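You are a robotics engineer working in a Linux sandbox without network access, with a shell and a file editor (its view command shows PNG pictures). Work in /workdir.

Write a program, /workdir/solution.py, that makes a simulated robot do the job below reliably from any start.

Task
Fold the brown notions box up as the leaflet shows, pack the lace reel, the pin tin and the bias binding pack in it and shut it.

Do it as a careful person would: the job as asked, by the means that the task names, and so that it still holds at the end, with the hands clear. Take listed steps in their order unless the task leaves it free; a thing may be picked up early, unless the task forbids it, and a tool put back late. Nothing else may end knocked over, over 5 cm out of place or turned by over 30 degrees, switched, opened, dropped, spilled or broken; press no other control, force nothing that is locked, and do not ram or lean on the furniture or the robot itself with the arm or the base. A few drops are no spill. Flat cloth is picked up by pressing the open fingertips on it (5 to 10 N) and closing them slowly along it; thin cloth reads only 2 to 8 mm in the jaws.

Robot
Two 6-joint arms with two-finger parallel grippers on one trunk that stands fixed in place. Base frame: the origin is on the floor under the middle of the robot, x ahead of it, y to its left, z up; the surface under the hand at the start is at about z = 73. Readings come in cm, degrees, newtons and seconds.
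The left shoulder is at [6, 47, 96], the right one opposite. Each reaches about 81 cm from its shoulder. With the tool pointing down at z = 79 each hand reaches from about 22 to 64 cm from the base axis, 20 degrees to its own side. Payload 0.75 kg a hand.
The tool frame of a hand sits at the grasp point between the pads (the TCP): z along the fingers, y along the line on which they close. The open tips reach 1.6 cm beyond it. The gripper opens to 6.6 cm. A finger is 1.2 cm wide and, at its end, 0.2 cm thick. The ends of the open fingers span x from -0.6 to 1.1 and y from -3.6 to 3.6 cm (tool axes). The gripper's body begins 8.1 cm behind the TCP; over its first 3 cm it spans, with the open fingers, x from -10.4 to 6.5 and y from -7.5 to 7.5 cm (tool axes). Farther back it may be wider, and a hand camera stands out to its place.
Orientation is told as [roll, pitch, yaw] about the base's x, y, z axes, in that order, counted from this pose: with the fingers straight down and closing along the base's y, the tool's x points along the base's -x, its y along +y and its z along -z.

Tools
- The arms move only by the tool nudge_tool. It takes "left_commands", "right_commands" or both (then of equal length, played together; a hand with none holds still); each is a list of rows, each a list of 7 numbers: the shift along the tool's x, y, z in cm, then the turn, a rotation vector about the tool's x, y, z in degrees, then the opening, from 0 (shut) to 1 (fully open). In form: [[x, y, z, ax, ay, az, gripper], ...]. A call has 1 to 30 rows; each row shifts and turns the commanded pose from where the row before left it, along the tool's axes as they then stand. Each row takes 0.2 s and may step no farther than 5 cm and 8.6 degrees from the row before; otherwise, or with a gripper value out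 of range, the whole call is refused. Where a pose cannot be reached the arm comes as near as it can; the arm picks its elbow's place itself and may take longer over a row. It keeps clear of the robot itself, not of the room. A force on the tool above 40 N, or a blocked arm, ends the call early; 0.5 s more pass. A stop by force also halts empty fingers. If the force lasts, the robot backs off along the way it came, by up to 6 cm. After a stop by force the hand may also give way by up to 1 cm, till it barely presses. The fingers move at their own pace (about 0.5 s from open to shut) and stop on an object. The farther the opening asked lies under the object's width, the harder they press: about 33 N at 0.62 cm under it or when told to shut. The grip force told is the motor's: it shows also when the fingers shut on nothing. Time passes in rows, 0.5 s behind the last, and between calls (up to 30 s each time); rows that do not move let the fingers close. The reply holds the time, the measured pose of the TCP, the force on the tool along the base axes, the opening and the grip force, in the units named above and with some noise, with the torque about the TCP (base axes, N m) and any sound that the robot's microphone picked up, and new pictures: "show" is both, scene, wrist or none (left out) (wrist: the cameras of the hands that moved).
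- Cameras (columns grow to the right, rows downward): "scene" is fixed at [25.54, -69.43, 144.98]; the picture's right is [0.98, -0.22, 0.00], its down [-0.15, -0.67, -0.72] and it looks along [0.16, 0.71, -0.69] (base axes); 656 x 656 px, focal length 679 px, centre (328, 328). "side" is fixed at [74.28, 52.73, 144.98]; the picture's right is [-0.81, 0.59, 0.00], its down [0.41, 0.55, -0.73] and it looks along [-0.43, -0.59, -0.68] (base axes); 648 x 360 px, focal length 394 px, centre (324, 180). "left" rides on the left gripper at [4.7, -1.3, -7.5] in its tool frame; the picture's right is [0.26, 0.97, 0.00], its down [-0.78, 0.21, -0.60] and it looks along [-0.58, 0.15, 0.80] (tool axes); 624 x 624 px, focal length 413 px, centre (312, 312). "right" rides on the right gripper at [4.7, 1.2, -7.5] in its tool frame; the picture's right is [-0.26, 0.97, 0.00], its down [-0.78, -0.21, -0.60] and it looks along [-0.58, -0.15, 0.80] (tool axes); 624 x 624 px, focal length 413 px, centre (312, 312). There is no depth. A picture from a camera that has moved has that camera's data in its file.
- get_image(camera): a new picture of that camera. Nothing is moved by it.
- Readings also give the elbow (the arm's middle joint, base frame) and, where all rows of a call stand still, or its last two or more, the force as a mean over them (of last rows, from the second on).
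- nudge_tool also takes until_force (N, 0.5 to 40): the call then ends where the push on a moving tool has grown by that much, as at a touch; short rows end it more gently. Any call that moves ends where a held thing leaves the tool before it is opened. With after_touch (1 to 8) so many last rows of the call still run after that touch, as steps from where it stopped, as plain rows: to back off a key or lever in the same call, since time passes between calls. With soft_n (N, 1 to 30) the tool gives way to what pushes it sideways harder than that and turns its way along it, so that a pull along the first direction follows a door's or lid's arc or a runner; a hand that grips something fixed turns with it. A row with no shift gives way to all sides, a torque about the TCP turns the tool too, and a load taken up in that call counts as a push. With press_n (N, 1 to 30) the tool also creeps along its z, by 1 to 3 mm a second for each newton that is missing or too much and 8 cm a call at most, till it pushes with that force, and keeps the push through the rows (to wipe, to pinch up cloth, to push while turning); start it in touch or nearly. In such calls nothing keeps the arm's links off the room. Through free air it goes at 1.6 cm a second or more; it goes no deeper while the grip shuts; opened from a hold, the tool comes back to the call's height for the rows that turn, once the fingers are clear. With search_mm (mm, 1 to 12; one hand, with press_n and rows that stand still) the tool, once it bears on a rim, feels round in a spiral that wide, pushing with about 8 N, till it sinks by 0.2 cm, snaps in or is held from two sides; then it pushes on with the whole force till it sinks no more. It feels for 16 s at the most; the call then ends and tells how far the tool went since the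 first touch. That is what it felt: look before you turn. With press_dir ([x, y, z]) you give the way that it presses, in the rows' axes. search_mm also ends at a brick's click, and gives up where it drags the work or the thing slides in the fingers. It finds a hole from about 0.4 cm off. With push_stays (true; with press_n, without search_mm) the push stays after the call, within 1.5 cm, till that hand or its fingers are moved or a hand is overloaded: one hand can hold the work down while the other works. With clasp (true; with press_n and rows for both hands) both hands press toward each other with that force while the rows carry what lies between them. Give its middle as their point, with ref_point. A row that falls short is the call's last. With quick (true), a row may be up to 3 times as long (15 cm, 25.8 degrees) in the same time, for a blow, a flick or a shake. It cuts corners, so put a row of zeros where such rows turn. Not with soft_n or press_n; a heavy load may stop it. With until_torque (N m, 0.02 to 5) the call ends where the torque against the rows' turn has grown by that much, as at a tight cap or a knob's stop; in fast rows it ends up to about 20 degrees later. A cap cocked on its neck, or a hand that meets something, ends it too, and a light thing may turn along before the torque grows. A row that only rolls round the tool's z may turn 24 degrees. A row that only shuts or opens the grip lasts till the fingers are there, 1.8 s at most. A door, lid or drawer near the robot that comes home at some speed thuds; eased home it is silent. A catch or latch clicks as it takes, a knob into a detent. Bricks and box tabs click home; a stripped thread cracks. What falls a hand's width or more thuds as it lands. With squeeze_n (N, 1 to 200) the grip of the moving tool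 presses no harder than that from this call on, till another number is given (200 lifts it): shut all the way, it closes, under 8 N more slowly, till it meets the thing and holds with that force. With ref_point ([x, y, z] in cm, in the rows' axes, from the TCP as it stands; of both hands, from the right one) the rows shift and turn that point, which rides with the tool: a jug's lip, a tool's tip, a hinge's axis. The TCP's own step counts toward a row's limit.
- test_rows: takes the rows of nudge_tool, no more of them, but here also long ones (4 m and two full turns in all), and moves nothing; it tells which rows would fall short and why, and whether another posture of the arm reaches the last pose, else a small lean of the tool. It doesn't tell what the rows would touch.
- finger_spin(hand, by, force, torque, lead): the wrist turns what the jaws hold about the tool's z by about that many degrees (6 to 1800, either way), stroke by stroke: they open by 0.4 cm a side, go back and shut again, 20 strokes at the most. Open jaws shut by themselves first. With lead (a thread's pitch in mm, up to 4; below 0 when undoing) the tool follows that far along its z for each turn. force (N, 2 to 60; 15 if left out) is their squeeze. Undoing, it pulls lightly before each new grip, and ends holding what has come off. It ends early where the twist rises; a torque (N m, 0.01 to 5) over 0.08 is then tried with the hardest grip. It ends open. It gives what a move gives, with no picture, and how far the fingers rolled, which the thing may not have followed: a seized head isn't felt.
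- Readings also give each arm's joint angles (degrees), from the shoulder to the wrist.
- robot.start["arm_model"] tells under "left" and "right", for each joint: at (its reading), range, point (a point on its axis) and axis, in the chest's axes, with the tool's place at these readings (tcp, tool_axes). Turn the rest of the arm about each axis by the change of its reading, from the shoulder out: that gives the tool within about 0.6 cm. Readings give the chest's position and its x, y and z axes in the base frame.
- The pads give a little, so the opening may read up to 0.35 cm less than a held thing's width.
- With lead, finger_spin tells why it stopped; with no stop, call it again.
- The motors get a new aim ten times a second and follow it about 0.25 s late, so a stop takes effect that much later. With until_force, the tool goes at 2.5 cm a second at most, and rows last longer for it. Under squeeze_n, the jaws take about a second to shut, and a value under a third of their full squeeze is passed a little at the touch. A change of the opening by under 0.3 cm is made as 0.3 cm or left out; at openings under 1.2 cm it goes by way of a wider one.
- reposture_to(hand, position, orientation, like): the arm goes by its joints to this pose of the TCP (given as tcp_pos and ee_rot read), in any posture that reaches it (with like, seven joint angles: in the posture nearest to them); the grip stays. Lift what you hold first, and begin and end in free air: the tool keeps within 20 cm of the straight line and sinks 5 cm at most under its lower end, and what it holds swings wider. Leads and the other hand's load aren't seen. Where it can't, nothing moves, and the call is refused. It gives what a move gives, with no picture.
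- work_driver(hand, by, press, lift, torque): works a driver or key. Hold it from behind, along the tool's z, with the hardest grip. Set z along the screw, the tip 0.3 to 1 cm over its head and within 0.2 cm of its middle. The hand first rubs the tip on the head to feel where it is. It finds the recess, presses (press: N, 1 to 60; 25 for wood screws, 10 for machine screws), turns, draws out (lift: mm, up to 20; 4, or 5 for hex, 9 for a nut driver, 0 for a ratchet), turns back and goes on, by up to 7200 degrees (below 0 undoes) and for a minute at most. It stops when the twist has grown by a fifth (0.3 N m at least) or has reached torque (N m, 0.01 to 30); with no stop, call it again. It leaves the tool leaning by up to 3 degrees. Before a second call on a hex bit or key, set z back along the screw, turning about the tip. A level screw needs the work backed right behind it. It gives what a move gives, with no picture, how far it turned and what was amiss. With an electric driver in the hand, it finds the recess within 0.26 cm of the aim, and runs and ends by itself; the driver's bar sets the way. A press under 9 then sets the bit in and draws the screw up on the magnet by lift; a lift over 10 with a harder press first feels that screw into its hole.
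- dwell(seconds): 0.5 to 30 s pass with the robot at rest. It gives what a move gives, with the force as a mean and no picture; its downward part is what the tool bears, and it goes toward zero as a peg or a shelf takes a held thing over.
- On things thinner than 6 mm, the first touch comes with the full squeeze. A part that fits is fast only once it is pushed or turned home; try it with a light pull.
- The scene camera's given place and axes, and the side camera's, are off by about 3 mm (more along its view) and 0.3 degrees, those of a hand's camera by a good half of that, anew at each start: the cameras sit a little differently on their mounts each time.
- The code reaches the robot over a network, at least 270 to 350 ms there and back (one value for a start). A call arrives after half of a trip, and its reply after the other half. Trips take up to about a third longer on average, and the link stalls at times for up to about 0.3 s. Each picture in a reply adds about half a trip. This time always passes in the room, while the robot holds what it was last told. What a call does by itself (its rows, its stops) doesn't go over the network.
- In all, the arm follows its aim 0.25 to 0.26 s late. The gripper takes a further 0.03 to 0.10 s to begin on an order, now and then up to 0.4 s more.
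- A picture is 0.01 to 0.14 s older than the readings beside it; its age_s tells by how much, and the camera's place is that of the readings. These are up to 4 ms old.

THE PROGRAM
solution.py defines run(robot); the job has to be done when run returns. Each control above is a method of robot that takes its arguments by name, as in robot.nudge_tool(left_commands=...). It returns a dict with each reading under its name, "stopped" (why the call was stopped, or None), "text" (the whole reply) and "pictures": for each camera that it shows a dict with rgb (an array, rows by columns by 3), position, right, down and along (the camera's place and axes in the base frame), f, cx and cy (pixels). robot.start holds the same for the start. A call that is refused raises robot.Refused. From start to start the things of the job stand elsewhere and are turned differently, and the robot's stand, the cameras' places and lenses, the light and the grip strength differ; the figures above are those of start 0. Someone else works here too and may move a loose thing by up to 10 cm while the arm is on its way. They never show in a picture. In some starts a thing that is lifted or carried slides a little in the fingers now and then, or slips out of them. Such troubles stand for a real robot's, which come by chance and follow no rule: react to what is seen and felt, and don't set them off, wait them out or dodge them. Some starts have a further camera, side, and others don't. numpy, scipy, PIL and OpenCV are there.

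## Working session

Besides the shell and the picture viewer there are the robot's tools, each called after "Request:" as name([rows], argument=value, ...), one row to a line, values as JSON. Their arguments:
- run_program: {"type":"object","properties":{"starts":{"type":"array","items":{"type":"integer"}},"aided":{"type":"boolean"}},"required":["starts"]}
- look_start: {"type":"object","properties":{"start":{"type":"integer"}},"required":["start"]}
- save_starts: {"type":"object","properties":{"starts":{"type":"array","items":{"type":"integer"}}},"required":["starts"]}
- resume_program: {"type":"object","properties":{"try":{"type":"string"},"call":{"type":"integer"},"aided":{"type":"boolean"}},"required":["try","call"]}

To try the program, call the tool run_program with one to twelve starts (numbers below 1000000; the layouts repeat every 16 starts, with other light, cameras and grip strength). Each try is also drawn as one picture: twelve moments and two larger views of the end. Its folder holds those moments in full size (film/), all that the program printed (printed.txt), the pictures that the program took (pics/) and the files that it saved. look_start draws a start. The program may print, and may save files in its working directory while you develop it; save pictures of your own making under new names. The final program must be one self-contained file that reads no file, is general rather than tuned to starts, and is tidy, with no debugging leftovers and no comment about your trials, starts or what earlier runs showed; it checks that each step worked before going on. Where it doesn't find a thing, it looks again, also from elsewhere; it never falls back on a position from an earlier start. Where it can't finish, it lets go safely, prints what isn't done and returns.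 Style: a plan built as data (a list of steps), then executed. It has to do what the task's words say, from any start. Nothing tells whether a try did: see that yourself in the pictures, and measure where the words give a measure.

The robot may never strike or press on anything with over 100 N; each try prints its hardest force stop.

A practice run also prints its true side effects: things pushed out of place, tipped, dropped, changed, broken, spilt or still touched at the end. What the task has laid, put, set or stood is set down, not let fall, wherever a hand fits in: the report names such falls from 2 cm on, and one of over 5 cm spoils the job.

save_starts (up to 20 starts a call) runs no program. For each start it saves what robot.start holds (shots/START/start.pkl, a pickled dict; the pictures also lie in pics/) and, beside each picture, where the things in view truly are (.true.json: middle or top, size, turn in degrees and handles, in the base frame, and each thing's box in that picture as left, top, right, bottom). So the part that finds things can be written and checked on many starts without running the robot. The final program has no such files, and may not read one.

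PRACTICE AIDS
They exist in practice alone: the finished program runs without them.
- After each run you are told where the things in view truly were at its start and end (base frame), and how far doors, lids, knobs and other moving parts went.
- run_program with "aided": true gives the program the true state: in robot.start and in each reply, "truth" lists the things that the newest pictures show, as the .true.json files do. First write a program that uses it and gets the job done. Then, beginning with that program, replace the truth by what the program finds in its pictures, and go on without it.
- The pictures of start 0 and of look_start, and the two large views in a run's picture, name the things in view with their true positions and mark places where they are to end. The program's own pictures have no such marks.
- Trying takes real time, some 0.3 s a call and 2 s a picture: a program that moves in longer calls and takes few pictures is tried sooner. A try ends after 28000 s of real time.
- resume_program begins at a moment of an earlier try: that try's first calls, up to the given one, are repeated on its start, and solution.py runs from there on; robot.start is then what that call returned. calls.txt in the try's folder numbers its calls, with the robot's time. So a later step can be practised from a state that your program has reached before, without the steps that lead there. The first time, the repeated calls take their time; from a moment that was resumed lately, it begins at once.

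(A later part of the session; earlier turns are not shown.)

```bash
cd /workdir && cat src/60_goods.py src/80_lid.py src/85_shut.py src/90_plan.py
```

```text
# ---------------------------------------------------------------------------------- handling the goods

LID_STATION, NEAR_WING_STATION, LAST_STATION = (38.0, -6.5, 0), (39.0, -9.0, -14), (38.0, 0.0, 0)
GRIP_DEPTH = 1.2

Grasp = namedtuple("Grasp", "name arm foot direction skew lean width")


def gripping(grasp):
    """The aim that has the jaws across a thing that stands on the foot point; the tool leans in a direction."""
    name, _, foot, direction, _, lean, width = grasp
    point = foot + (GOODS[name].height - GRIP_DEPTH + 0.6 * sin(lean)) * UP + 0.5 * sin(lean) * heading(direction)
    return fingertip(point, leaning(direction, lean)).opened(width)


def room_for_hand(aim, points):
    """How far the nearest of some points is from the fingers and the gripper's body."""
    x, y, z = ((points - aim.position) @ aim.axes).T
    depth = TIP - z
    taper = np.clip(depth, 0, 6.5)
    fingers = np.max([np.abs(x) - 0.6 - 0.33 * taper, np.abs(y) - aim.width / 2 - 0.2 - 0.43 * taper, -depth], 0)
    body = np.max([np.abs(x + 2.5) - 9.2, np.abs(y) - 7.7, 9 - depth], 0)
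    return np.minimum(fingers, body).min(initial=9)


def in_slot(grasp, box):
    """The same grasp with the thing at its place in the box."""
    good = GOODS[grasp.name]
    direction = wrap(2 * box.place[2]) / 2 - 90 * grasp.arm.side * is_round(good) + grasp.skew
    return grasp._replace(foot=box.point("floor", *good.slot, SKIN), direction=direction)


def feasible(grasp):
    return grasp.arm.reaches([gripping(grasp), gripping(grasp).raised(6)], 58)


def choose_grasp(job, name, packing=True):
    """The most upright grasp within reach that keeps the hand clear of the box and the other goods, or None."""
    good, places, last = GOODS[name], job.goods | job.packed, job.box.moved(job.station(LAST_STATION))
    place, inside, options = places[name], name in job.packed, []
    foot = np.array([*place[:2], TABLE + 2 * SKIN * inside])
    card = edge_points(job.box, np.arange(len(EDGE_PANEL)), np.zeros(len(EDGE_PANEL)))
    obstacles = np.vstack([card[card[:, 2] > TABLE + 1]] + [
        rims(GOODS[key], other[None])[0][0] + GOODS[key].height * UP for key, other in places.items() if key != name])
    for arm in job.arms:
        radial = bearing(arm, foot)
        ways = ([(radial + swing, 0) for swing in range(-90, 91, 10)] if is_round(good)
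                else itertools.product((place[2], place[2] + 180), (0,) if packing else (0, -10, 10, -20, 20)))
        for (direction, skew), lean in itertools.product(ways, range(0, 20 if packing else 50, 5)):
            grasp = Grasp(name, arm, foot, direction + skew, skew, lean, good.width + 0.9 if inside else OPEN)
            aim = gripping(grasp)
            room = room_for_hand(aim, obstacles)
            if room > -0.4 and feasible(grasp) and (not packing or feasible(in_slot(grasp, last))):
                options.append((abs(lean - 10) + 3 * abs(skew) + abs(wrap(direction - radial)) / 30
                                + 20 * max(0, 1.2 - room) + arm.stretch(aim) / 10, grasp))
    return min(options, key=lambda option: option[0])[1] if options else None


def pick_up(job, name, packing):
    """Look at a thing on the table from close by, until it is where it was last seen, and take it."""
    good = GOODS[name]
    for _ in range(4):
        if name not in job.goods:
            survey(job)
        grasp = (choose_grasp(job, name, packing) or choose_grasp(job, name, False)) if name in job.goods else None
        expected = job.goods.pop(name, None)
        if grasp is None:
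            raise Trouble(f"the {name} is not found within reach")
        arm = grasp.arm
        rest(job, job.other(arm))
        arm.travel(looking_at(arm, grasp.foot + good.height * UP, gripping(grasp).axes, 18), HIGH if packing else 82)
        place = spot_good(good, arm.picture())
        if place is not None:
            turned = 0 if is_round(good) else wrap(2 * (place[2] - expected[2])) / 2
            if np.linalg.norm((place - expected)[:2]) < 2 and abs(turned) < 17:
                return take(job, grasp._replace(foot=np.array([*place[:2], TABLE]), direction=grasp.direction + turned))
            job.goods[name] = place
    raise Trouble(f"the {name} does not stay where it was seen")


def take(job, grasp):
    arm, aim = grasp.arm, gripping(grasp)
    arm.go(aim.raised(4), aim, step=2)
    job.grasp = grasp
    arm.go(*[aim.opened(0)] * 7, squeeze_n=10)
    arm.go(aim.opened(0).raised(2))
    if abs(arm.width - GOODS[grasp.name].width) > 0.6 + abs(grasp.skew) / 40:
        raise Trouble(f"the {grasp.name} is not properly in the hand")


def set_down(job, goal, height):
    """Carry the thing over, lower it to where the goal grasp has it, and let go."""
    name, arm, foot = goal[:3]
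    aim = gripping(goal).opened(0)
    arm.travel(aim.raised(min(6.5, height - foot[2])), height)
    if arm.width > 1:
        arm.go(aim.raised(1.5), step=2)
    if arm.width < 1:
        raise Trouble(f"the {name} has slipped from the hand")
    arm.go(aim.raised(0.5), aim)
    free, job.grasp = aim.opened(min(OPEN, arm.width + 0.8)), None
    arm.go(*[free] * 3, free.raised(1.5), free.raised(6.5), step=2)


def put_back(job):
    """Set a thing that is still in the hand down where it was taken from."""
    for _ in range(3):
        if job.grasp and job.grasp.arm.width > 1:
            arm, foot = job.grasp.arm, job.grasp.foot
            near = np.linalg.norm((arm.pose().position - foot)[:2]) < 3
            with suppress(Trouble):
                rest(job, job.other(arm))
                set_down(job, job.grasp, TABLE + 2 if near else HIGH)
    job.grasp = None


def clearance(job, points):
    """How far points of the table are from all ground that the box will cover."""
    first, last = job.box.moved(job.front_station), job.box.moved(job.station(LAST_STATION))
    sliding = [*job.box.footprint(), *first.footprint(), first.point("floor", 0, -19)[:2]]
    packing = [last.point("floor", u, v) for u in (-12.5, 12.5) for v in (-12, 28)]
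    return np.minimum(outside(sliding, points), outside(packing, points))


def in_the_way(job, name):
    """Whether a thing lies where the box has to go, or too far off to be packed from there."""
    return (name not in job.goods or clearance(job, [job.goods[name][:2]])[0] < radius(GOODS[name]) + 1.5
            or choose_grasp(job, name) is None)


def parked(job, grasp):
    """The same grasp with the thing on the nearest bare spot that is clear of the box's way and easy to reach."""
    size, table, arm = radius(GOODS[grasp.name]), job.table, grasp.arm
    reach = np.linalg.norm(table - arm.shoulder[:2], axis=1)
    disc = (np.linalg.norm(grid(span(9, 1), span(9, 1)), axis=1) <= size + 1.5).sum()
    bare = cKDTree(table).query_ball_point(table, size + 1.5, return_length=True) / disc
    room = np.min([np.linalg.norm(table - other[:2], axis=1) - radius(GOODS[key]) - size
                   for key, other in job.goods.items()] + [np.full(len(table), 9.0)], 0)
    cost = (np.linalg.norm(table - grasp.foot[:2], axis=1) + 300 * (1 - bare) + 20 * np.maximum(0, 3 - room)
            + 20 * np.maximum(0, size + 2.5 - clearance(job, table)) + 20 * np.maximum(0, reach - 57))
    for spot in table[np.argsort(cost)]:
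        goal = grasp._replace(foot=np.array([*spot, TABLE]), direction=bearing(arm, spot) + grasp.skew)
        if feasible(goal):
            return goal
    raise Trouble(f"there is no room for the {grasp.name}")


def park(job):
    goal = parked(job, job.grasp)
    name, arm, spot = goal[:3]
    set_down(job, goal, HIGH if job.box["back wall"] > 10 else 79)
    arm.travel(looking_at(arm, spot, arm.aim().axes, 20))
    place = spot_good(GOODS[name], arm.picture())
    if place is not None:
        job.goods[name] = place


def move_aside(job, name):
    if name not in job.goods:
        return survey(job)
    pick_up(job, name, False)
    park(job)


# ---------------------------------------------------------------------------------- back wall, wings and flap

TAPER = 18.0  # the angle between the side of a finger and its axis


def square_ear(job, name):
    hold_lid(job)
    sweep_ear(job, job.front, name)
    job.creased.add(name)
    look(job, job.front, job.box.outside(name, 3), name, distance=24)


def seize_wall(job, spot, force):
    """Take the locked front wall by its middle, bring the box to a spot and hold it down."""
    arm = job.front
    if arm not in job.holding:
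        look(job, arm, job.box.point("floor", 0, -4), distance=24, height=84)
        aim = gripping_wall(job, "middle")
        arm.travel(aim.opened(4), 84)
        arm.go(*[aim] * 5, squeeze_n=200)
        if not 0.6 < arm.width < 1.3:
            raise Trouble("the front wall is not between the fingers")
        job.holding[arm] = "middle"
    shove(job, spot, force)


def inspect_lid(job, *names, swing=35):
    arm, point = job.back, job.box.outside("lid", 8)
    look(job, arm, point, *names, axes=arm_axes(arm, point, 10), distance=27, height=HIGH, swing=swing)


def raise_back_wall(job):
    """Tip the box forward so that the lid leaves the table, get under the lid and push the back wall upright."""
    seize_wall(job, LID_STATION, 0)
    arm, box, grip = job.back, job.box, job.front.aim()
    pivot, axes = box.point("floor", 0, -7.05, -SKIN), leaning(box.place[2] - 90, 55)

    def tipped(angle):
        rotation = turn(box.across * angle)
        return grip._replace(position=pivot + rotation @ (grip.position - pivot), axes=rotation @ grip.axes)

    def lifting(wall, lid=0.0, gap=0.0):
        return fingertip(box.bent({"back wall": wall, "lid": lid}).outside("flap", 2, gap), axes, corner=-0.6).opened(3)

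    first = box["back wall"]
    under, tilt = lifting(max(18, first - 10)), max(0, 18 - first)
    arm.travel(under.shifted(6 * box.backward), 82 if first < 10 else HIGH)
    job.front.go(tipped(tilt / 2), tipped(tilt))
    arm.go(under)
    job.link.move({arm: [lifting(32), lifting(40), lifting(48)],
                   job.front: [tipped(tilt * 0.6), tipped(0), tipped(0).against(8 * UP)]}, step=1.5)
    arm.go(*(lifting(wall, 8) for wall in range(50, 91, 10)), *[lifting(90, 14)] * 2,
           *map(lifting, range(85, 34, -10)), lifting(35, gap=1.5), lifting(35, gap=1.5).shifted(7 * box.backward), step=1.8)
    job.box = box.bent({"back wall": sprung_back(86)})
    inspect_lid(job, "back wall", "lid", swing=45)


class Wing:
    """The back hand at work on a wing of the raised lid, with one edge of its fingers along the crease."""

    def __init__(self, box, name):
        self.origin = box.point("lid", PANELS[name].hinge[0], 20.4)
        self.outward, self.up, self.along = box.hinge(name)[1], box.normal("lid"), -box.frame("lid")[0][:, 1]

    def ray(self, angle):
        return self.outward * cos(angle) + self.up * sin(angle)

    def aim(self, angle, distance, taper, sense, width):
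        axes = tool_axes(self.along * cos(taper) + self.ray(angle) * sin(taper), sense * self.ray(angle + 90))
        return fingertip(self.origin + distance * self.ray(angle), axes).opened(width)

    def holding(self, sense, angle, width=0.0):
        return self.aim(angle, 2.7, -TAPER, sense, width)

    def pinching(self, sense, angle, play=0.0):
        """The jaws across the wing and the lid, both from outside."""
        half = 90 - angle / 2
        return self.aim(180 - half, 3.1 * cos(half) - 0.63, TAPER, sense, 6.2 * sin(half) + 0.3 + play)

    def drawn_back(self, aim):
        return aim.shifted(-10 * self.along)


def easier_sense(arm, plan):
    """Which way round the jaws go through a plan with the least twist of the wrist."""
    senses = [sense for sense in (1, -1) if arm.reaches(plan(sense))]
    if not senses:
        raise Trouble(f"the work is out of the {arm.name} hand's reach")
    return min(senses, key=lambda sense: max(abs(arm.inverse(*aim[:2])[5]) for aim in plan(sense)))


def turn_wing(job, arm, name):
    """Take a wing by its faces and turn it past upright."""
    wing, angles = Wing(job.box, name), np.linspace(job.box[name], 116, 16)
    holding = partial(wing.holding, easier_sense(arm, lambda sense: [wing.holding(sense, angle) for angle in angles]))
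    arm.travel(wing.drawn_back(holding(angles[0], 4)), HIGH)
    arm.go(*[holding(angles[0], 4)] * 2, *[holding(angles[0])] * 4, *map(holding, angles), holding(angles[-1]),
           spin=8, squeeze_n=200)
    arm.go(*map(holding, np.linspace(angles[-1], 62, 8)), *[holding(62, 2.5)] * 3, wing.drawn_back(holding(62, 2.5)), spin=8)
    job.box = job.box.bent({name: sprung_back(angles[-1] - 3)})


def flatten_wing(job, arm, name):
    """Squeeze a half raised wing flat on to the lid, so that it springs back to about square."""
    wing, angles = Wing(job.box, name), np.linspace(job.box[name], 180, 20)
    pinching = partial(wing.pinching, easier_sense(arm, lambda sense: [wing.pinching(sense, angle) for angle in angles]))
    arm.travel(wing.drawn_back(pinching(angles[0]).opened(OPEN)), HIGH)
    arm.go(*[pinching(angles[0]).opened(OPEN)] * 2)
    arm.go(*(pinching(angle, -0.2) for angle in angles), *[pinching(180).opened(0)] * 3, squeeze_n=200)
    arm.go(*map(pinching, np.linspace(175, 85, 13)), *[pinching(85, 1.6)] * 2, wing.drawn_back(pinching(85, 1.6)))
    job.box = job.box.bent({name: sprung_back(172)})


def fold_wing(job, name):
    seize_wall(job, NEAR_WING_STATION if job.box.hinge(name)[1][0] < 0 else LID_STATION, 16)
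    (turn_wing if job.box[name] < 48 else flatten_wing)(job, job.back, name)
    inspect_lid(job, "back wall", "lid", name, swing=40)


def fold_flap(job):
    """Take the flap by its faces and bend it square; half sprung back, it will hold the shut lid."""
    seize_wall(job, LID_STATION, 8)
    arm, box = job.back, job.box
    wall, first = box["back wall"], box["flap"]

    def holding(share, flap, width=0.0):
        bent = box.bent({"back wall": wall + share * (20 - box["lid"] - wall), "flap": flap})
        axes = tool_axes(-bent.frame("flap")[0][:, 1], sense * bent.normal("flap"))
        return fingertip(bent.outside("flap", 1.6, -SKIN), axes).opened(width)

    sense = -job.way
    start, last = holding(0, first, 4), holding(0.2, 48, 2.5)
    arm.travel(start.shifted(-6 * start.axes[:, 2]), HIGH)
    arm.go(start, start, *[holding(0, first)] * 4,
           *(holding(share, first + share * (96 - first)) for share in np.linspace(0, 1, 13)), holding(1, 96), spin=8, squeeze_n=200)
    arm.go(*(holding(0.2 + 0.8 * share, 50 + 46 * share) for share in np.linspace(1, 0, 7)), *[last] * 3,
           last.shifted(-5 * last.axes[:, 2]), spin=8)
    job.box = box.bent({"flap": sprung_back(94)})
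    inspect_lid(job, "back wall", "lid", "flap", swing=40)


# ---------------------------------------------------------------------------------- packing and shutting

def inspect_inside(job, arm, *names):
    """Look down into the box and note where the named goods lie on its floor."""
    point = job.box.point("floor", 0, 0)
    rest(job, job.other(arm))
    view = look(job, arm, point + 5 * heading(bearing(arm, point)), distance=30, height=HIGH)
    for name in names:
        place = spot_packed(GOODS[name], view, job.box)
        if place is not None:
            job.packed[name] = place
            job.goods.pop(name, None)


def stand_box(job):
    rest(job, job.back)
    seize_wall(job, LAST_STATION, 0)
    release_wall(job)
    inspect_inside(job, job.front)


def is_ready(job):
    return not job.holding and stands_at(job, job.station(LAST_STATION), 2)


def pack(job, name):
    """Take a thing from the table, or from where it has fallen in the box, and set it in its place."""
    if not is_ready(job):
        stand_box(job)
    for arm in job.arms:
        if name not in job.goods and name not in job.packed:
            inspect_inside(job, arm, name)
    if name in job.packed:
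        if is_packed(job, name):
            return
        grasp = choose_grasp(job, name)
        rest(job, job.other(grasp.arm))
        grasp.arm.travel(gripping(grasp).raised(7), HIGH)
        del job.packed[name]
        take(job, grasp)
    else:
        pick_up(job, name, True)
    job.placed.discard(name)
    goal = in_slot(job.grasp, job.box)
    if goal.skew or goal.lean > 15 or not feasible(goal):
        return park(job)
    from_behind = (job.grasp.foot - job.box.point("floor", 0, 7)) @ job.box.backward > 0
    set_down(job, goal, job.box.outside("flap", 4)[2] + 3 if from_behind else TABLE + 8)
    job.placed.add(name)
    inspect_inside(job, goal.arm, name, *job.packed)


def is_packed(job, name):
    """Whether a thing was seen in the box, and either lies where it was set or cannot be taken again."""
    if name not in job.packed:
        return False
    off = np.linalg.norm(job.packed[name][:2] - job.box.point("floor", *GOODS[name].slot)[:2])
    return name in job.placed and off < 1.2 or choose_grasp(job, name) is None


class Shutting:
    """The aims of both hands while they shut the lid."""

    def __init__(self, job):
        self.box, self.front, self.back = job.box, job.front, job.back

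    def anchor(self, v, height=0.0, force=0.0):
        """The front hand, lying low, with its open fingers on the wall top."""
        return fingertip(self.box.point("floor", 0, v, 4.85 + height), leaning(self.box.place[2] + 90, 63),
                         corner=0.6, force=force * UP).opened(4)

    def on_lid(self, wall, lid, lean, distance, gap, width, rear, force):
        axes = leaning(self.box.place[2] - 90, lean) @ turn(-90 * self.back.side * UP)
        point = self.box.bent({"back wall": wall, "lid": lid}).outside("lid", distance, gap)
        return fingertip(point, axes, width, rear * np.sign(axes[:, 1] @ self.box.backward), force=force)

    def raising(self, wall, lid, distance=10.5, gap=0.2, width=0.0, force=0.0):
        """The back hand with its upper finger behind the lid."""
        slope = max(0, 63 - wall - lid)
        push = -force * self.box.bent({"back wall": wall, "lid": lid}).normal("lid")
        return self.on_lid(wall, lid, 50, distance, gap + 2.3 * sin(slope) / cos(slope), width, -1, push)

    def lowering(self, lid, down=0.0, forward=0.0, gap=0.0):
        """The back hand with both open fingertips on the lid; the rear one, by the hinge, holds the box down."""
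        return self.on_lid(90, lid, 90 - lid, 0.7, gap, OPEN, 1, down * UP + forward * self.box.backward)

    def tucking(self, lid, flap, force=0.0, gap=0.0):
        """The front hand with the back of its shut fingers against the edge of the flap."""
        box = self.box.bent({"back wall": 90, "lid": lid, "flap": flap})
        edge, slope = box.outside("flap", 3.9), np.clip(lid + flap - 165, -20, 5)
        drop = min(2, edge[2] - TABLE - 5.55)
        tip = edge - drop * UP + (drop * sin(slope) / cos(slope) - 0.2 - gap) * box.backward
        axes = leaning(box.place[2] + 90, slope + 23 + 0.7 * (lid - 64)) @ turn(-90 * self.front.side * UP)
        return fingertip(tip, axes).against(-force * (cos(slope + 20) * box.backward + sin(slope + 20) * UP), edge)


def tuck_flap(job):
    """Bring the lid down with one hand while the other first holds the box and then tucks the flap in."""
    front, back = job.front, job.back
    rest(job, front)
    inspect_lid(job, "back wall", "lid", "flap", swing=20)
    inspect_inside(job, front)
    aims, (wall, lid, flap) = Shutting(job), (job.box[name] for name in ("back wall", "lid", "flap"))
    front.travel(aims.anchor(-6, 3), 84)
    front.go(aims.anchor(-6, 0.5), aims.anchor(-6), aims.anchor(-6, force=16), step=1)
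    start = aims.raising(wall, lid, gap=1.2)
    back.travel(start.shifted(-6 * start.axes[:, 2]), HIGH)
    job.box = job.box.bent({"back wall": 42, "lid": 35, "flap": 55})
    back.go(start, *(aims.raising(angle, lid, force=1) for angle in np.linspace(wall + 5, 90, 7)),
            *(aims.raising(90, max(lid, angle), distance, width=width, force=2)
              for angle, distance, width in ((0, 10.5, 0), (12, 9.5, 3), (24, 8.3, OPEN), (36, 7.3, OPEN))))
    back.go(aims.lowering(max(lid, 45), 2, 2), aims.lowering(53, 2, 2), aims.lowering(61, 3, 2), aims.lowering(61, 12, 3))
    front.go(aims.anchor(-6), aims.anchor(-6.2, 0.6), aims.anchor(-9, 0.6), aims.anchor(-13, 1))
    back.go(aims.lowering(64, 15, 3))
    front.go(aims.anchor(-14, 2.5))
    front.travel(aims.tucking(64, flap, gap=3.5), TABLE + 6)
    front.go(*[aims.tucking(64, flap, gap=0.7)] * 4)
    # each stage: lid, flap and push for the front hand; lid and forward push for the back hand
    stages = [(64, flap + 6, 1.5, 64, 3), (64, 70, 3.5, 64, 4), (64, 85, 5.5, 64, 5), (64, 100, 6.5, 64, 5),
              (65, 108, 6.5, 65, 5), (69, 107, 6.5, 70, 5), (72, 105, 6.5, 76, 5)]
    job.link.move({front: [aims.tucking(*stage[:3]) for stage in stages],
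                   back: [aims.lowering(stage[3], 15, stage[4]) for stage in stages]}, step=0.5)
    job.link.move({front: [aims.tucking(72, 105, gap=0.5), aims.tucking(72, 105, gap=5).raised(0.6)],
                   back: [aims.lowering(77, 15, 3), aims.lowering(78, 15, 2)]})


def shut_lid(job):
    """Tuck the flap in, unless it is in already, and press the lid home."""
    if job.box["lid"] > 20:
        rest(job, *job.arms)
        inspect_shut(job)
        if is_shut(job):
            return
    front, back, ajar = job.front, job.back, job.box["back wall"] > 75
    if not is_ready(job) and not ajar:
        stand_box(job)
    if ajar:
        rest(job, front)
        back.travel(Shutting(job).lowering(78, gap=3), HIGH)
        back.go(Shutting(job).lowering(78), Shutting(job).lowering(80, 15, 2), step=1)
    else:
        tuck_flap(job)
    aims = Shutting(job)
    back.go(aims.lowering(85, 15, 1), aims.lowering(92, 15), step=1)
    back.go(aims.lowering(92), aims.lowering(90, gap=2), aims.lowering(90, gap=6))
    rest(job, back)
    inspect_shut(job)


def inspect_shut(job):
    """Look from the front, where a lid that stands ajar or has sprung open shows best."""
    arm, point = job.front, job.box.point("floor", 0, 0, 4)
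    arm.travel(looking_at(arm, point, leaning(job.box.place[2] + 90, 25), 30), HIGH)
    view = arm.picture()
    states = [job.box.bent(dict(zip(("back wall", "lid", "flap"), angles)))
              for angles in ((88, 92, 87), (87, 78, 95), (42, 35, 55), (42, 10, 48))]
    job.box = max(states, key=lambda box: box_agreement(fit_box(box, [view], bend=0), [view]) @ [1, -0.4])
    look(job, arm, point, "back wall", "lid", axes=arm.aim().axes, distance=30, height=HIGH, swing=25)


def is_shut(job):
    return job.box["back wall"] > 80 and job.box["back wall"] + job.box["lid"] > 175


# ---------------------------------------------------------------------------------- the plan

Step = namedtuple("Step", "title action done tries")


def for_each(names, title, action, done, tries):
    def bound(function, name):
        return lambda job: function(job, job.named(name))

    return [Step(title.format(name), bound(action, name), bound(done, name), tries) for name in names]


def stands(least):
    return lambda job, name: job.box[name] >= least


PLAN = [
    Step("find the blank", calibrate, lambda job: job.calibrated, 3),
    Step("find the goods", survey, lambda job: len(job.goods) == len(GOODS), 2),
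    *for_each(GOODS, "get the {} out of the way", move_aside, lambda job, name: not in_the_way(job, name), 4),
    Step("lay the blank ready", slide_blank, lambda job: stands_at(job, job.front_station), 5),
    *for_each(("near side", "far side"), "fold the {} up", raise_side, stands(78), 9),
    *for_each(("near front ear", "far front ear", "near back ear", "far back ear"),
              "fold the {} in", fold_ear, stands(72), 3),
    Step("lift the inner wall", lift_inner_wall, lambda job: job.box["inner wall"] >= 22, 7),
    Step("fold the front wall up", raise_front_wall, lambda job: job.box["front wall"] > 30, 3),
    Step("crease the wall top", crease_wall_top, lambda job: job.box["wall top"] + job.box["inner wall"] > 55, 3),
    Step("roll the inner wall over", roll_inner_wall, lambda job: job.box["front wall"] > 78, 4),
    Step("lock the tabs", lock_tabs, lambda job: job.clicks and job.front not in job.holding, 3),
    *for_each(("far back ear", "near back ear"), "set the {} square", square_ear,
              lambda job, name: name in job.creased and job.box[name] >= 85, 3),
    Step("fold the back wall up", raise_back_wall, lambda job: job.box["back wall"] > 30, 3),
    *for_each(("far wing", "near wing"), "crease the {}", fold_wing, stands(84), 5),
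    Step("crease the flap", fold_flap, lambda job: job.box["flap"] > 38, 3),
    Step("stand the box ready for packing", stand_box, is_ready, 3),
    *for_each(GOODS, "pack the {}", pack, is_packed, 7),
    Step("shut the lid", shut_lid, is_shut, 4),
]


def back_off(job):
    """Free every hand that does not hold the box, and lift it clear."""
    put_back(job)
    for arm in job.arms:
        if arm not in job.holding:
            with suppress(Trouble):
                aim, arm.steady = arm.aim().free(), False
                widths = np.linspace(arm.width, OPEN, 6) if arm.width > 0.1 else [0]
                arm.go(*map(aim.opened, widths), aim.opened(widths[-1]).shifted(-3 * aim.axes[:, 2]), squeeze_n=200)
            with suppress(Trouble):
                arm.rise(HIGH)


def carry_out(job, step):
    for _ in range(step.tries):
        if step.done(job):
            return True
        try:
            step.action(job)
            job.troubled = False
        except Trouble as trouble:
            job.troubled = True
            print(f"{step.title}: {trouble}")
            back_off(job)
    return step.done(job)


def execute(job, plan):
    for number, step in enumerate(plan):
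        if not carry_out(job, step):
            print("Not done: " + "; ".join(step.title for step in plan[number:]))
            break
    else:
        print("The box is folded, packed and shut.")
    job.holding.clear()
    back_off(job)
    with suppress(Trouble):
        rest(job, *job.arms)


def run(robot):
    execute(Job(robot), PLAN)
```

```bash
cd /workdir && cat src/dev_log.py dev.sh build.sh; cat dev/dry.py | head -150; cat tmp/x.py
```

```text
# ---- development only
import pickle, time, sys, base64, zlib, traceback
np.set_printoptions(precision=2, suppress=True, linewidth=220)
SHORT={'left side':'LS','right side':'RS','left front ear':'LF','right front ear':'RF','left back ear':'LB','right back ear':'RB','front wall':'FW','wall top':'WT','inner wall':'IW','back wall':'BW','lid':'LID','left wing':'LW','right wing':'RW','flap':'FL'}
class Dev: n=0; truth={}; log=None; tag=''; now={}; job=None; states={}; last={}; gauge=None; watch=None; low=9; keys='FW WT IW RF LF RS LS'; step=0; start=None; stop=None; seen={}
_call=Link.call
def call(self,control,**kw):
    Dev.n+=1
    try: r=_call(self,control,**kw)
    except Trouble: Dev.n-=1; raise
    if control!='get_image' and Dev.job:
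        with open('trace.txt','a') as f:
            for a in self.arms:
                if f'{a.name}_commands' in kw or kw.get('hand')==a.name:
                    P,A=a.pose(),a.aim(); f.write(f"{Dev.n} {Dev.tag[:14]} {a.name[0]} rows={len(kw.get(a.name+'_commands',[]))} pn={kw.get('press_n','')} tip={(P.position+TIP*P.axes[:,2]).round(2)} off={(P.position-A.position).round(2)} rot={turn_of(P.axes@A.axes.T).round(1)} F={np.array(a.reading('ft_force')).round(0)} w={a.width} g={a.reading('gripper_force')} {(r['stopped'] or '')[:40]} {r.get('heard') or ''}\n")
    ex=[l for l in r['text'].split('\n') if l.startswith(('stopped','heard')) or 'out of reach' in l] if control!='test_rows' else []
    ex=[e[:110] for e in ex if 'left the tool' not in e or Dev.tag.startswith(('get','pack'))]
    if ex: print(f'   #{Dev.n}',*ex)
    if r.get('pictures'):
        t=r.get('truth') or []
        t=t.get('things',t) if isinstance(t,dict) else t
        Dev.now={x['name'].replace('brown notions box','').strip().replace('lid flap','flap').replace('lid wing','wing') or 'box':x for x in t}; Dev.truth.update(Dev.now); Dev.seen.update(Dev.now)
        if Dev.log is None: Dev.log=open('log.pkl','wb')
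        j=Dev.job
        pickle.dump(dict(n=Dev.n,tag=Dev.tag,rd={k:v for k,v in self.readings.items() if k not in('pictures','truth','text')},pics={k:{a:b for a,b in p.items() if a!='rgb'} for k,p in r['pictures'].items()},truth=Dev.now,errors=[a.errors for a in self.arms],shift=[a.camera_shift for a in self.arms],box=(j.box.place,j.box.angles) if j and j.box else None),Dev.log); Dev.log.flush()
    if control=='nudge_tool' and Dev.watch and Dev.tag.startswith(Dev.watch):
        A=[a for a in self.arms if f'{a.name}_commands' in kw]; b=Dev.job.box; ax,o=b.frame(); t=''
        for a in A:
            p,R,w,_=a.pose(); T=[ax.T@(p+R@[0,f*w/2,TIP]-o) for f in(-1,1)]
            if T[0][2]<Dev.low and Dev.job.holding.get(a) not in('flap','lid'): t+=f" {a.name[0]} {T[0].round(1)}{T[1].round(1) if w>.6 else ''} F={np.array(a.reading('ft_force')).round(0)} g={a.reading('gripper_force'):.0f}"
        if t: show(Dev.job,t,Dev.keys)
    return r
Link.call=call
def compare(job,tag=''):
    b=job.box; T=Dev.seen; Dev.seen={}; d=''
    if b is None: return
    if 'box' in T:
        d=b.place-[*T['box']['centre'][:2],T['box']['yaw']]; d[2]=(d[2]+90)%180-90; d=d.round(1)
    o=[]
    for k,s in SHORT.items():
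        t=T[k]['now'] if k in T else None; bad=t is not None and abs(t-b[k])>3.5
        if bad or abs(b[k]-Dev.last.get(k,0))>3: o.append(f'{s}={b[k]:.0f}'+(f'/{t:.0f}' if t is not None else '')+'!'*int(bad)); Dev.last[k]=b[k]
    print(f"{tag} #{Dev.n} t={job.link.readings['time_s']:.0f}",b.place.round(1),d,*o)
def peek(job,cam,tag=''):
    job.link.call('get_image',camera=cam); print('   peek',tag,Dev.n,*(f"{s}={Dev.now[k]['now']:.0f}" for k,s in SHORT.items() if k in Dev.now and abs(Dev.now[k]['now']-job.box[k])>2.5),Dev.now.get('box',{}).get('centre'),Dev.now.get('box',{}).get('yaw'))
def snapshot(job):
    A=[{k:v for k,v in a.__dict__.items() if k!='link'} for a in job.arms]
    J={k:v for k,v in job.__dict__.items() if k not in('link','arms','holding','box','grasp')}
    return dict(sounds=job.link.sounds,n=Dev.n,step=Dev.tag,arms=A,job=J,box=job.box and (job.box.place,job.box.angles),holding={a.name:v for a,v in job.holding.items()},model={k:job.link.readings[k] for k in('arm_model','chest position')},cams=list(job.link.robot.start['pictures']))
class Stop(Exception): pass
_carry=carry_out
def carry_out(job,step):
    if Dev.stop and step.title.startswith(Dev.stop): raise Stop
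    def act(job):
        Dev.tag=step.title; Dev.states[Dev.n]=pickle.dumps(snapshot(job)); pickle.dump(Dev.states,open('states.pkl','wb')); n=Dev.n
        try: step.action(job)
        finally: compare(job,f'{n}:{step.title[:26]}')
    return _carry(job,step._replace(action=act))
class Resumed:
    def __init__(s,r,S): s._r=r; s.start={**r.start,**S['model'],'pictures':dict.fromkeys(S['cams'])}
    def __getattr__(s,k): return getattr(s._r,k)
def make_job(robot):
    if not Dev.start: job=Dev.job=Job(robot); return job,0
    S=pickle.loads(zlib.decompress(base64.b64decode(Dev.start))); job=Dev.job=Job(Resumed(robot,S)); Dev.n=S['n']
    for a,d in zip(job.arms,S['arms']): a.__dict__.update(d)
    S['job'].pop('clicks',0); job.link.sounds=S.get('sounds',''); job.__dict__.update(S['job']); job.packed=dict(job.packed); job.box=S['box'] and Box(*S['box']); job.holding={a:S['holding'][a.name].replace('front wall','far end') for a in job.arms if a.name in S['holding']}
    if job.box: Dev.last=dict(job.box.angles)
    S['step']=Dev.step or S['step']
    return job,[s.title.startswith(S['step']) for s in PLAN].index(True)
def run(robot):
    job,first=make_job(robot)
    try: execute(job,PLAN[first:])
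    except Stop: Dev.states[Dev.n]=pickle.dumps(dict(snapshot(job),step=[s.title for s in PLAN if s.title.startswith(Dev.stop or Dev.tag)][0])); pickle.dump(Dev.states,open('states.pkl','wb')); print('stop at',Dev.n)
def show(job,tag='',keys='FW WT IW RF LF RS LS BW LID',cam='scene'):
    job.link.call('get_image',camera=cam); N={SHORT[k]:v for k,v in Dev.now.items() if k in SHORT}; b=Dev.now.get('box',{})
    print(' ',Dev.n,*(f"{s}={N[s]['now']:.1f}" for s in keys.split() if s in N),*b.get('centre',()),tag)
#!/bin/bash
# dev.sh [run call] [stop title] [extra file]: build a development solution.py
cd /workdir; python3 - "$@" <<'P'
import sys,glob,pickle,zlib,base64
a=sys.argv[1:]+['']*4; s=''
if a[0] and a[0]!='-':
    r=a[0].split('_'); d=glob.glob(f'runs/{int(r[0]):03d}_start'+(r[1] if len(r)>1 else '*'))[0]; S=pickle.load(open(d+'/states.pkl','rb'))
    s+=f"Dev.start={base64.b64encode(zlib.compress(S[int(a[1])]))!r}\n"; print(d,pickle.loads(S[int(a[1])])['step'])
if a[2] and a[2]!='-': s+=f"Dev.stop={a[2]!r}\n"
if a[3]: s+=open(a[3]).read()
open('tmp/extra.py','w').write(s)
P
./build.sh src/dev_log.py tmp/extra.py
#!/bin/bash
# build.sh [extra dev files] -> solution.py ; lib.py is the same without extras
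cd /workdir; cat src/[0-9]*.py > lib.py; cat lib.py "$@" > solution.py; python3 -c "import ast;ast.parse(open('solution.py').read())"
# python3 -m dev.dry [layouts]: run the plan on an ideal robot with ideal vision
from dev.hand import *
import lib,json,glob,pickle,sys,traceback
class Ref(Exception): pass
class Ideal:
    Refused=Ref
    def __init__(s,st):
        s.start=pickle.load(open(f'shots/{st}/start.pkl','rb')); s.r={k:v for k,v in s.start.items() if k!='pictures'}; s.t=0; s.job=None; s.C={}; s.worst={}; s.tag=''
    def put(s,a,p,R,w):
        q=a.inverse(p,R,a.joints())
        if q is None: print('   unreachable command',s.tag,a.name,p); return
        j=s.job; lo=0
        if not clears_body(Aim(p+.35*X,R,0,0)) and s.tag+'B' not in s.worst: s.worst[s.tag+'B']=p.round(1)
        if j.grasp and j.grasp.arm is a: lo=GOODS[j.grasp.name].width
        elif a is j.front and j.box['front wall']>30 and (a in j.holding or s.tag.startswith(('roll','fold the back','stand','crease the n','crease the f'))): lo=.84
        s.r.update({f'{a.name}_tcp_pos':p,f'{a.name}_ee_rot':Rotation.from_matrix(R@FINGERS_DOWN).as_euler('xyz',degrees=True),f'{a.name}_joint angles':np.insert(q*a.signs,2,0),f'{a.name}_width':max(w,lo),f'{a.name}_ft_force':a.load[:3]})
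        j.link.readings.update(s.r)
    def out(s): return dict(s.r,stopped=None,text='',time_s=s.t,heard='click' if s.tag.startswith('lock') else None)
    def check(s):
        A=[Aim(*a.read_pose(),a.width,None) for a in s.job.arms]
        if np.linalg.norm(A[0].position-A[1].position)<42:
            g=gap(A[0],1,A[1],-1)
            if g[0]<s.worst.get(s.tag,(2.5,))[0]: s.worst[s.tag]=g
    def nudge_tool(s,**k):
        n=len(k.get('left_commands') or k['right_commands']); C={a:a.read_pose() for a in s.job.arms}; C.update(getattr(s,'C',{}))
        for i in range(n):
            for a in s.job.arms:
                if f'{a.name}_commands' in k:
                    r=k[f'{a.name}_commands'][i]; p,R=C[a]; C[a]=p+R@r[:3],R@turn(r[3:6]); s.put(a,*C[a],r[6]*OPEN)
            if CHECK and i%2==0: s.check()
        for a in s.job.arms:
            if f'{a.name}_commands' in k: s.put(a,*a.forward(a.target),a.opening)
        s.C=C; s.t+=.2*n+.9; return s.out()
    def reposture_to(s,hand,position,orientation,like):
        a=s.job.arms[hand=='right']; R=Rotation.from_euler('xyz',orientation,degrees=True).as_matrix()@FINGERS_DOWN; s.C[a]=np.array(position),R; s.put(a,*s.C[a],a.opening); s.t+=1.5; return s.out()
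CHECK='-c' in sys.argv
OFF=[np.array(eval(x[2:]),float) for x in sys.argv if x.startswith('-o')]
if OFF:
    def hb(job,slack=0): job.box=job.box.moved(job.front_station+OFF[0]*[1,job.way,job.way]); lib.hold_lid(job)
    lib.hold_blank=hb
for st in [int(x) for x in sys.argv[1:] if x[0]!='-'] or range(16):
    T={}
    for f in glob.glob(f'shots/{st}/pics/*.true.json'):
        t=json.load(open(f)); t=t.get('things',t) if isinstance(t,dict) else t
        T.update({x['name']:x for x in t})
    R=Ideal(st); job=R.job=Job(R); b=T['brown notions box']; true={n:np.array([*T[n]['centre'][:2],T[n]['yaw']]) for n in GOODS}
    nameof=lambda g:[n for n in GOODS if GOODS[n].colour==g.colour][0]
    Arm.picture=lambda s:None; Link.fixed_views=lambda s:[]
    lib.find_blank=lambda v:Box([*b['centre'][:2],b['yaw']]); job.box=lib.find_blank(0); lib.fit_calibration=lambda box,*a:box; lib.fits=lambda *a:True; lib.see=lambda *a,**k:True
    lib.spot_good=lambda g,v:true[nameof(g)].copy(); lib.spot_packed=lambda g,v,bx:true[nameof(g)].copy() if nameof(g) in job.placed else None
    lib.bare_table=lambda v,p:np.load(f'tmp/table_{st}.npy') if glob.glob(f'tmp/table_{st}.npy') else (p[:,0]>29)&(p[:,0]<68)&(np.abs(p[:,1])<(47 if st!=6 else 55))&((p[:,1]<32)|(st!=6))
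    lib.fit_box=lambda b,*a,**k:b; lib.box_agreement=lambda b,*a:np.array([b['lid'],0.])
    sd=lib.__dict__.setdefault('_sd',lib.set_down)
    def set_down(job,goal,h): sd(job,goal,h); R.tag[0]=='g' and print(goal.name[:4],goal.foot[:2],'clear %.1f'%(clearance(job,[goal.foot])[0]-radius(GOODS[goal.name])),end='; '); true[goal.name]=np.array([*goal.foot[:2],goal.direction-goal.skew])
    lib.set_down=set_down
    co=lib.__dict__.setdefault('_co',lib.carry_out)
    def carry(job,step): R.tag=step.title; return co(job,step)
    lib.carry_out=carry
    print(st,end=' ')
    try: lib.execute(job,PLAN)
    except Exception: traceback.print_exc(limit=-3)
    print('   t=%.0f'%R.t,R.worst or '')
Dev.watch='roll'; ROWS=6; Dev.low=8; Dev.keys='FW WT IW RF LF RS LS RB LB'
```

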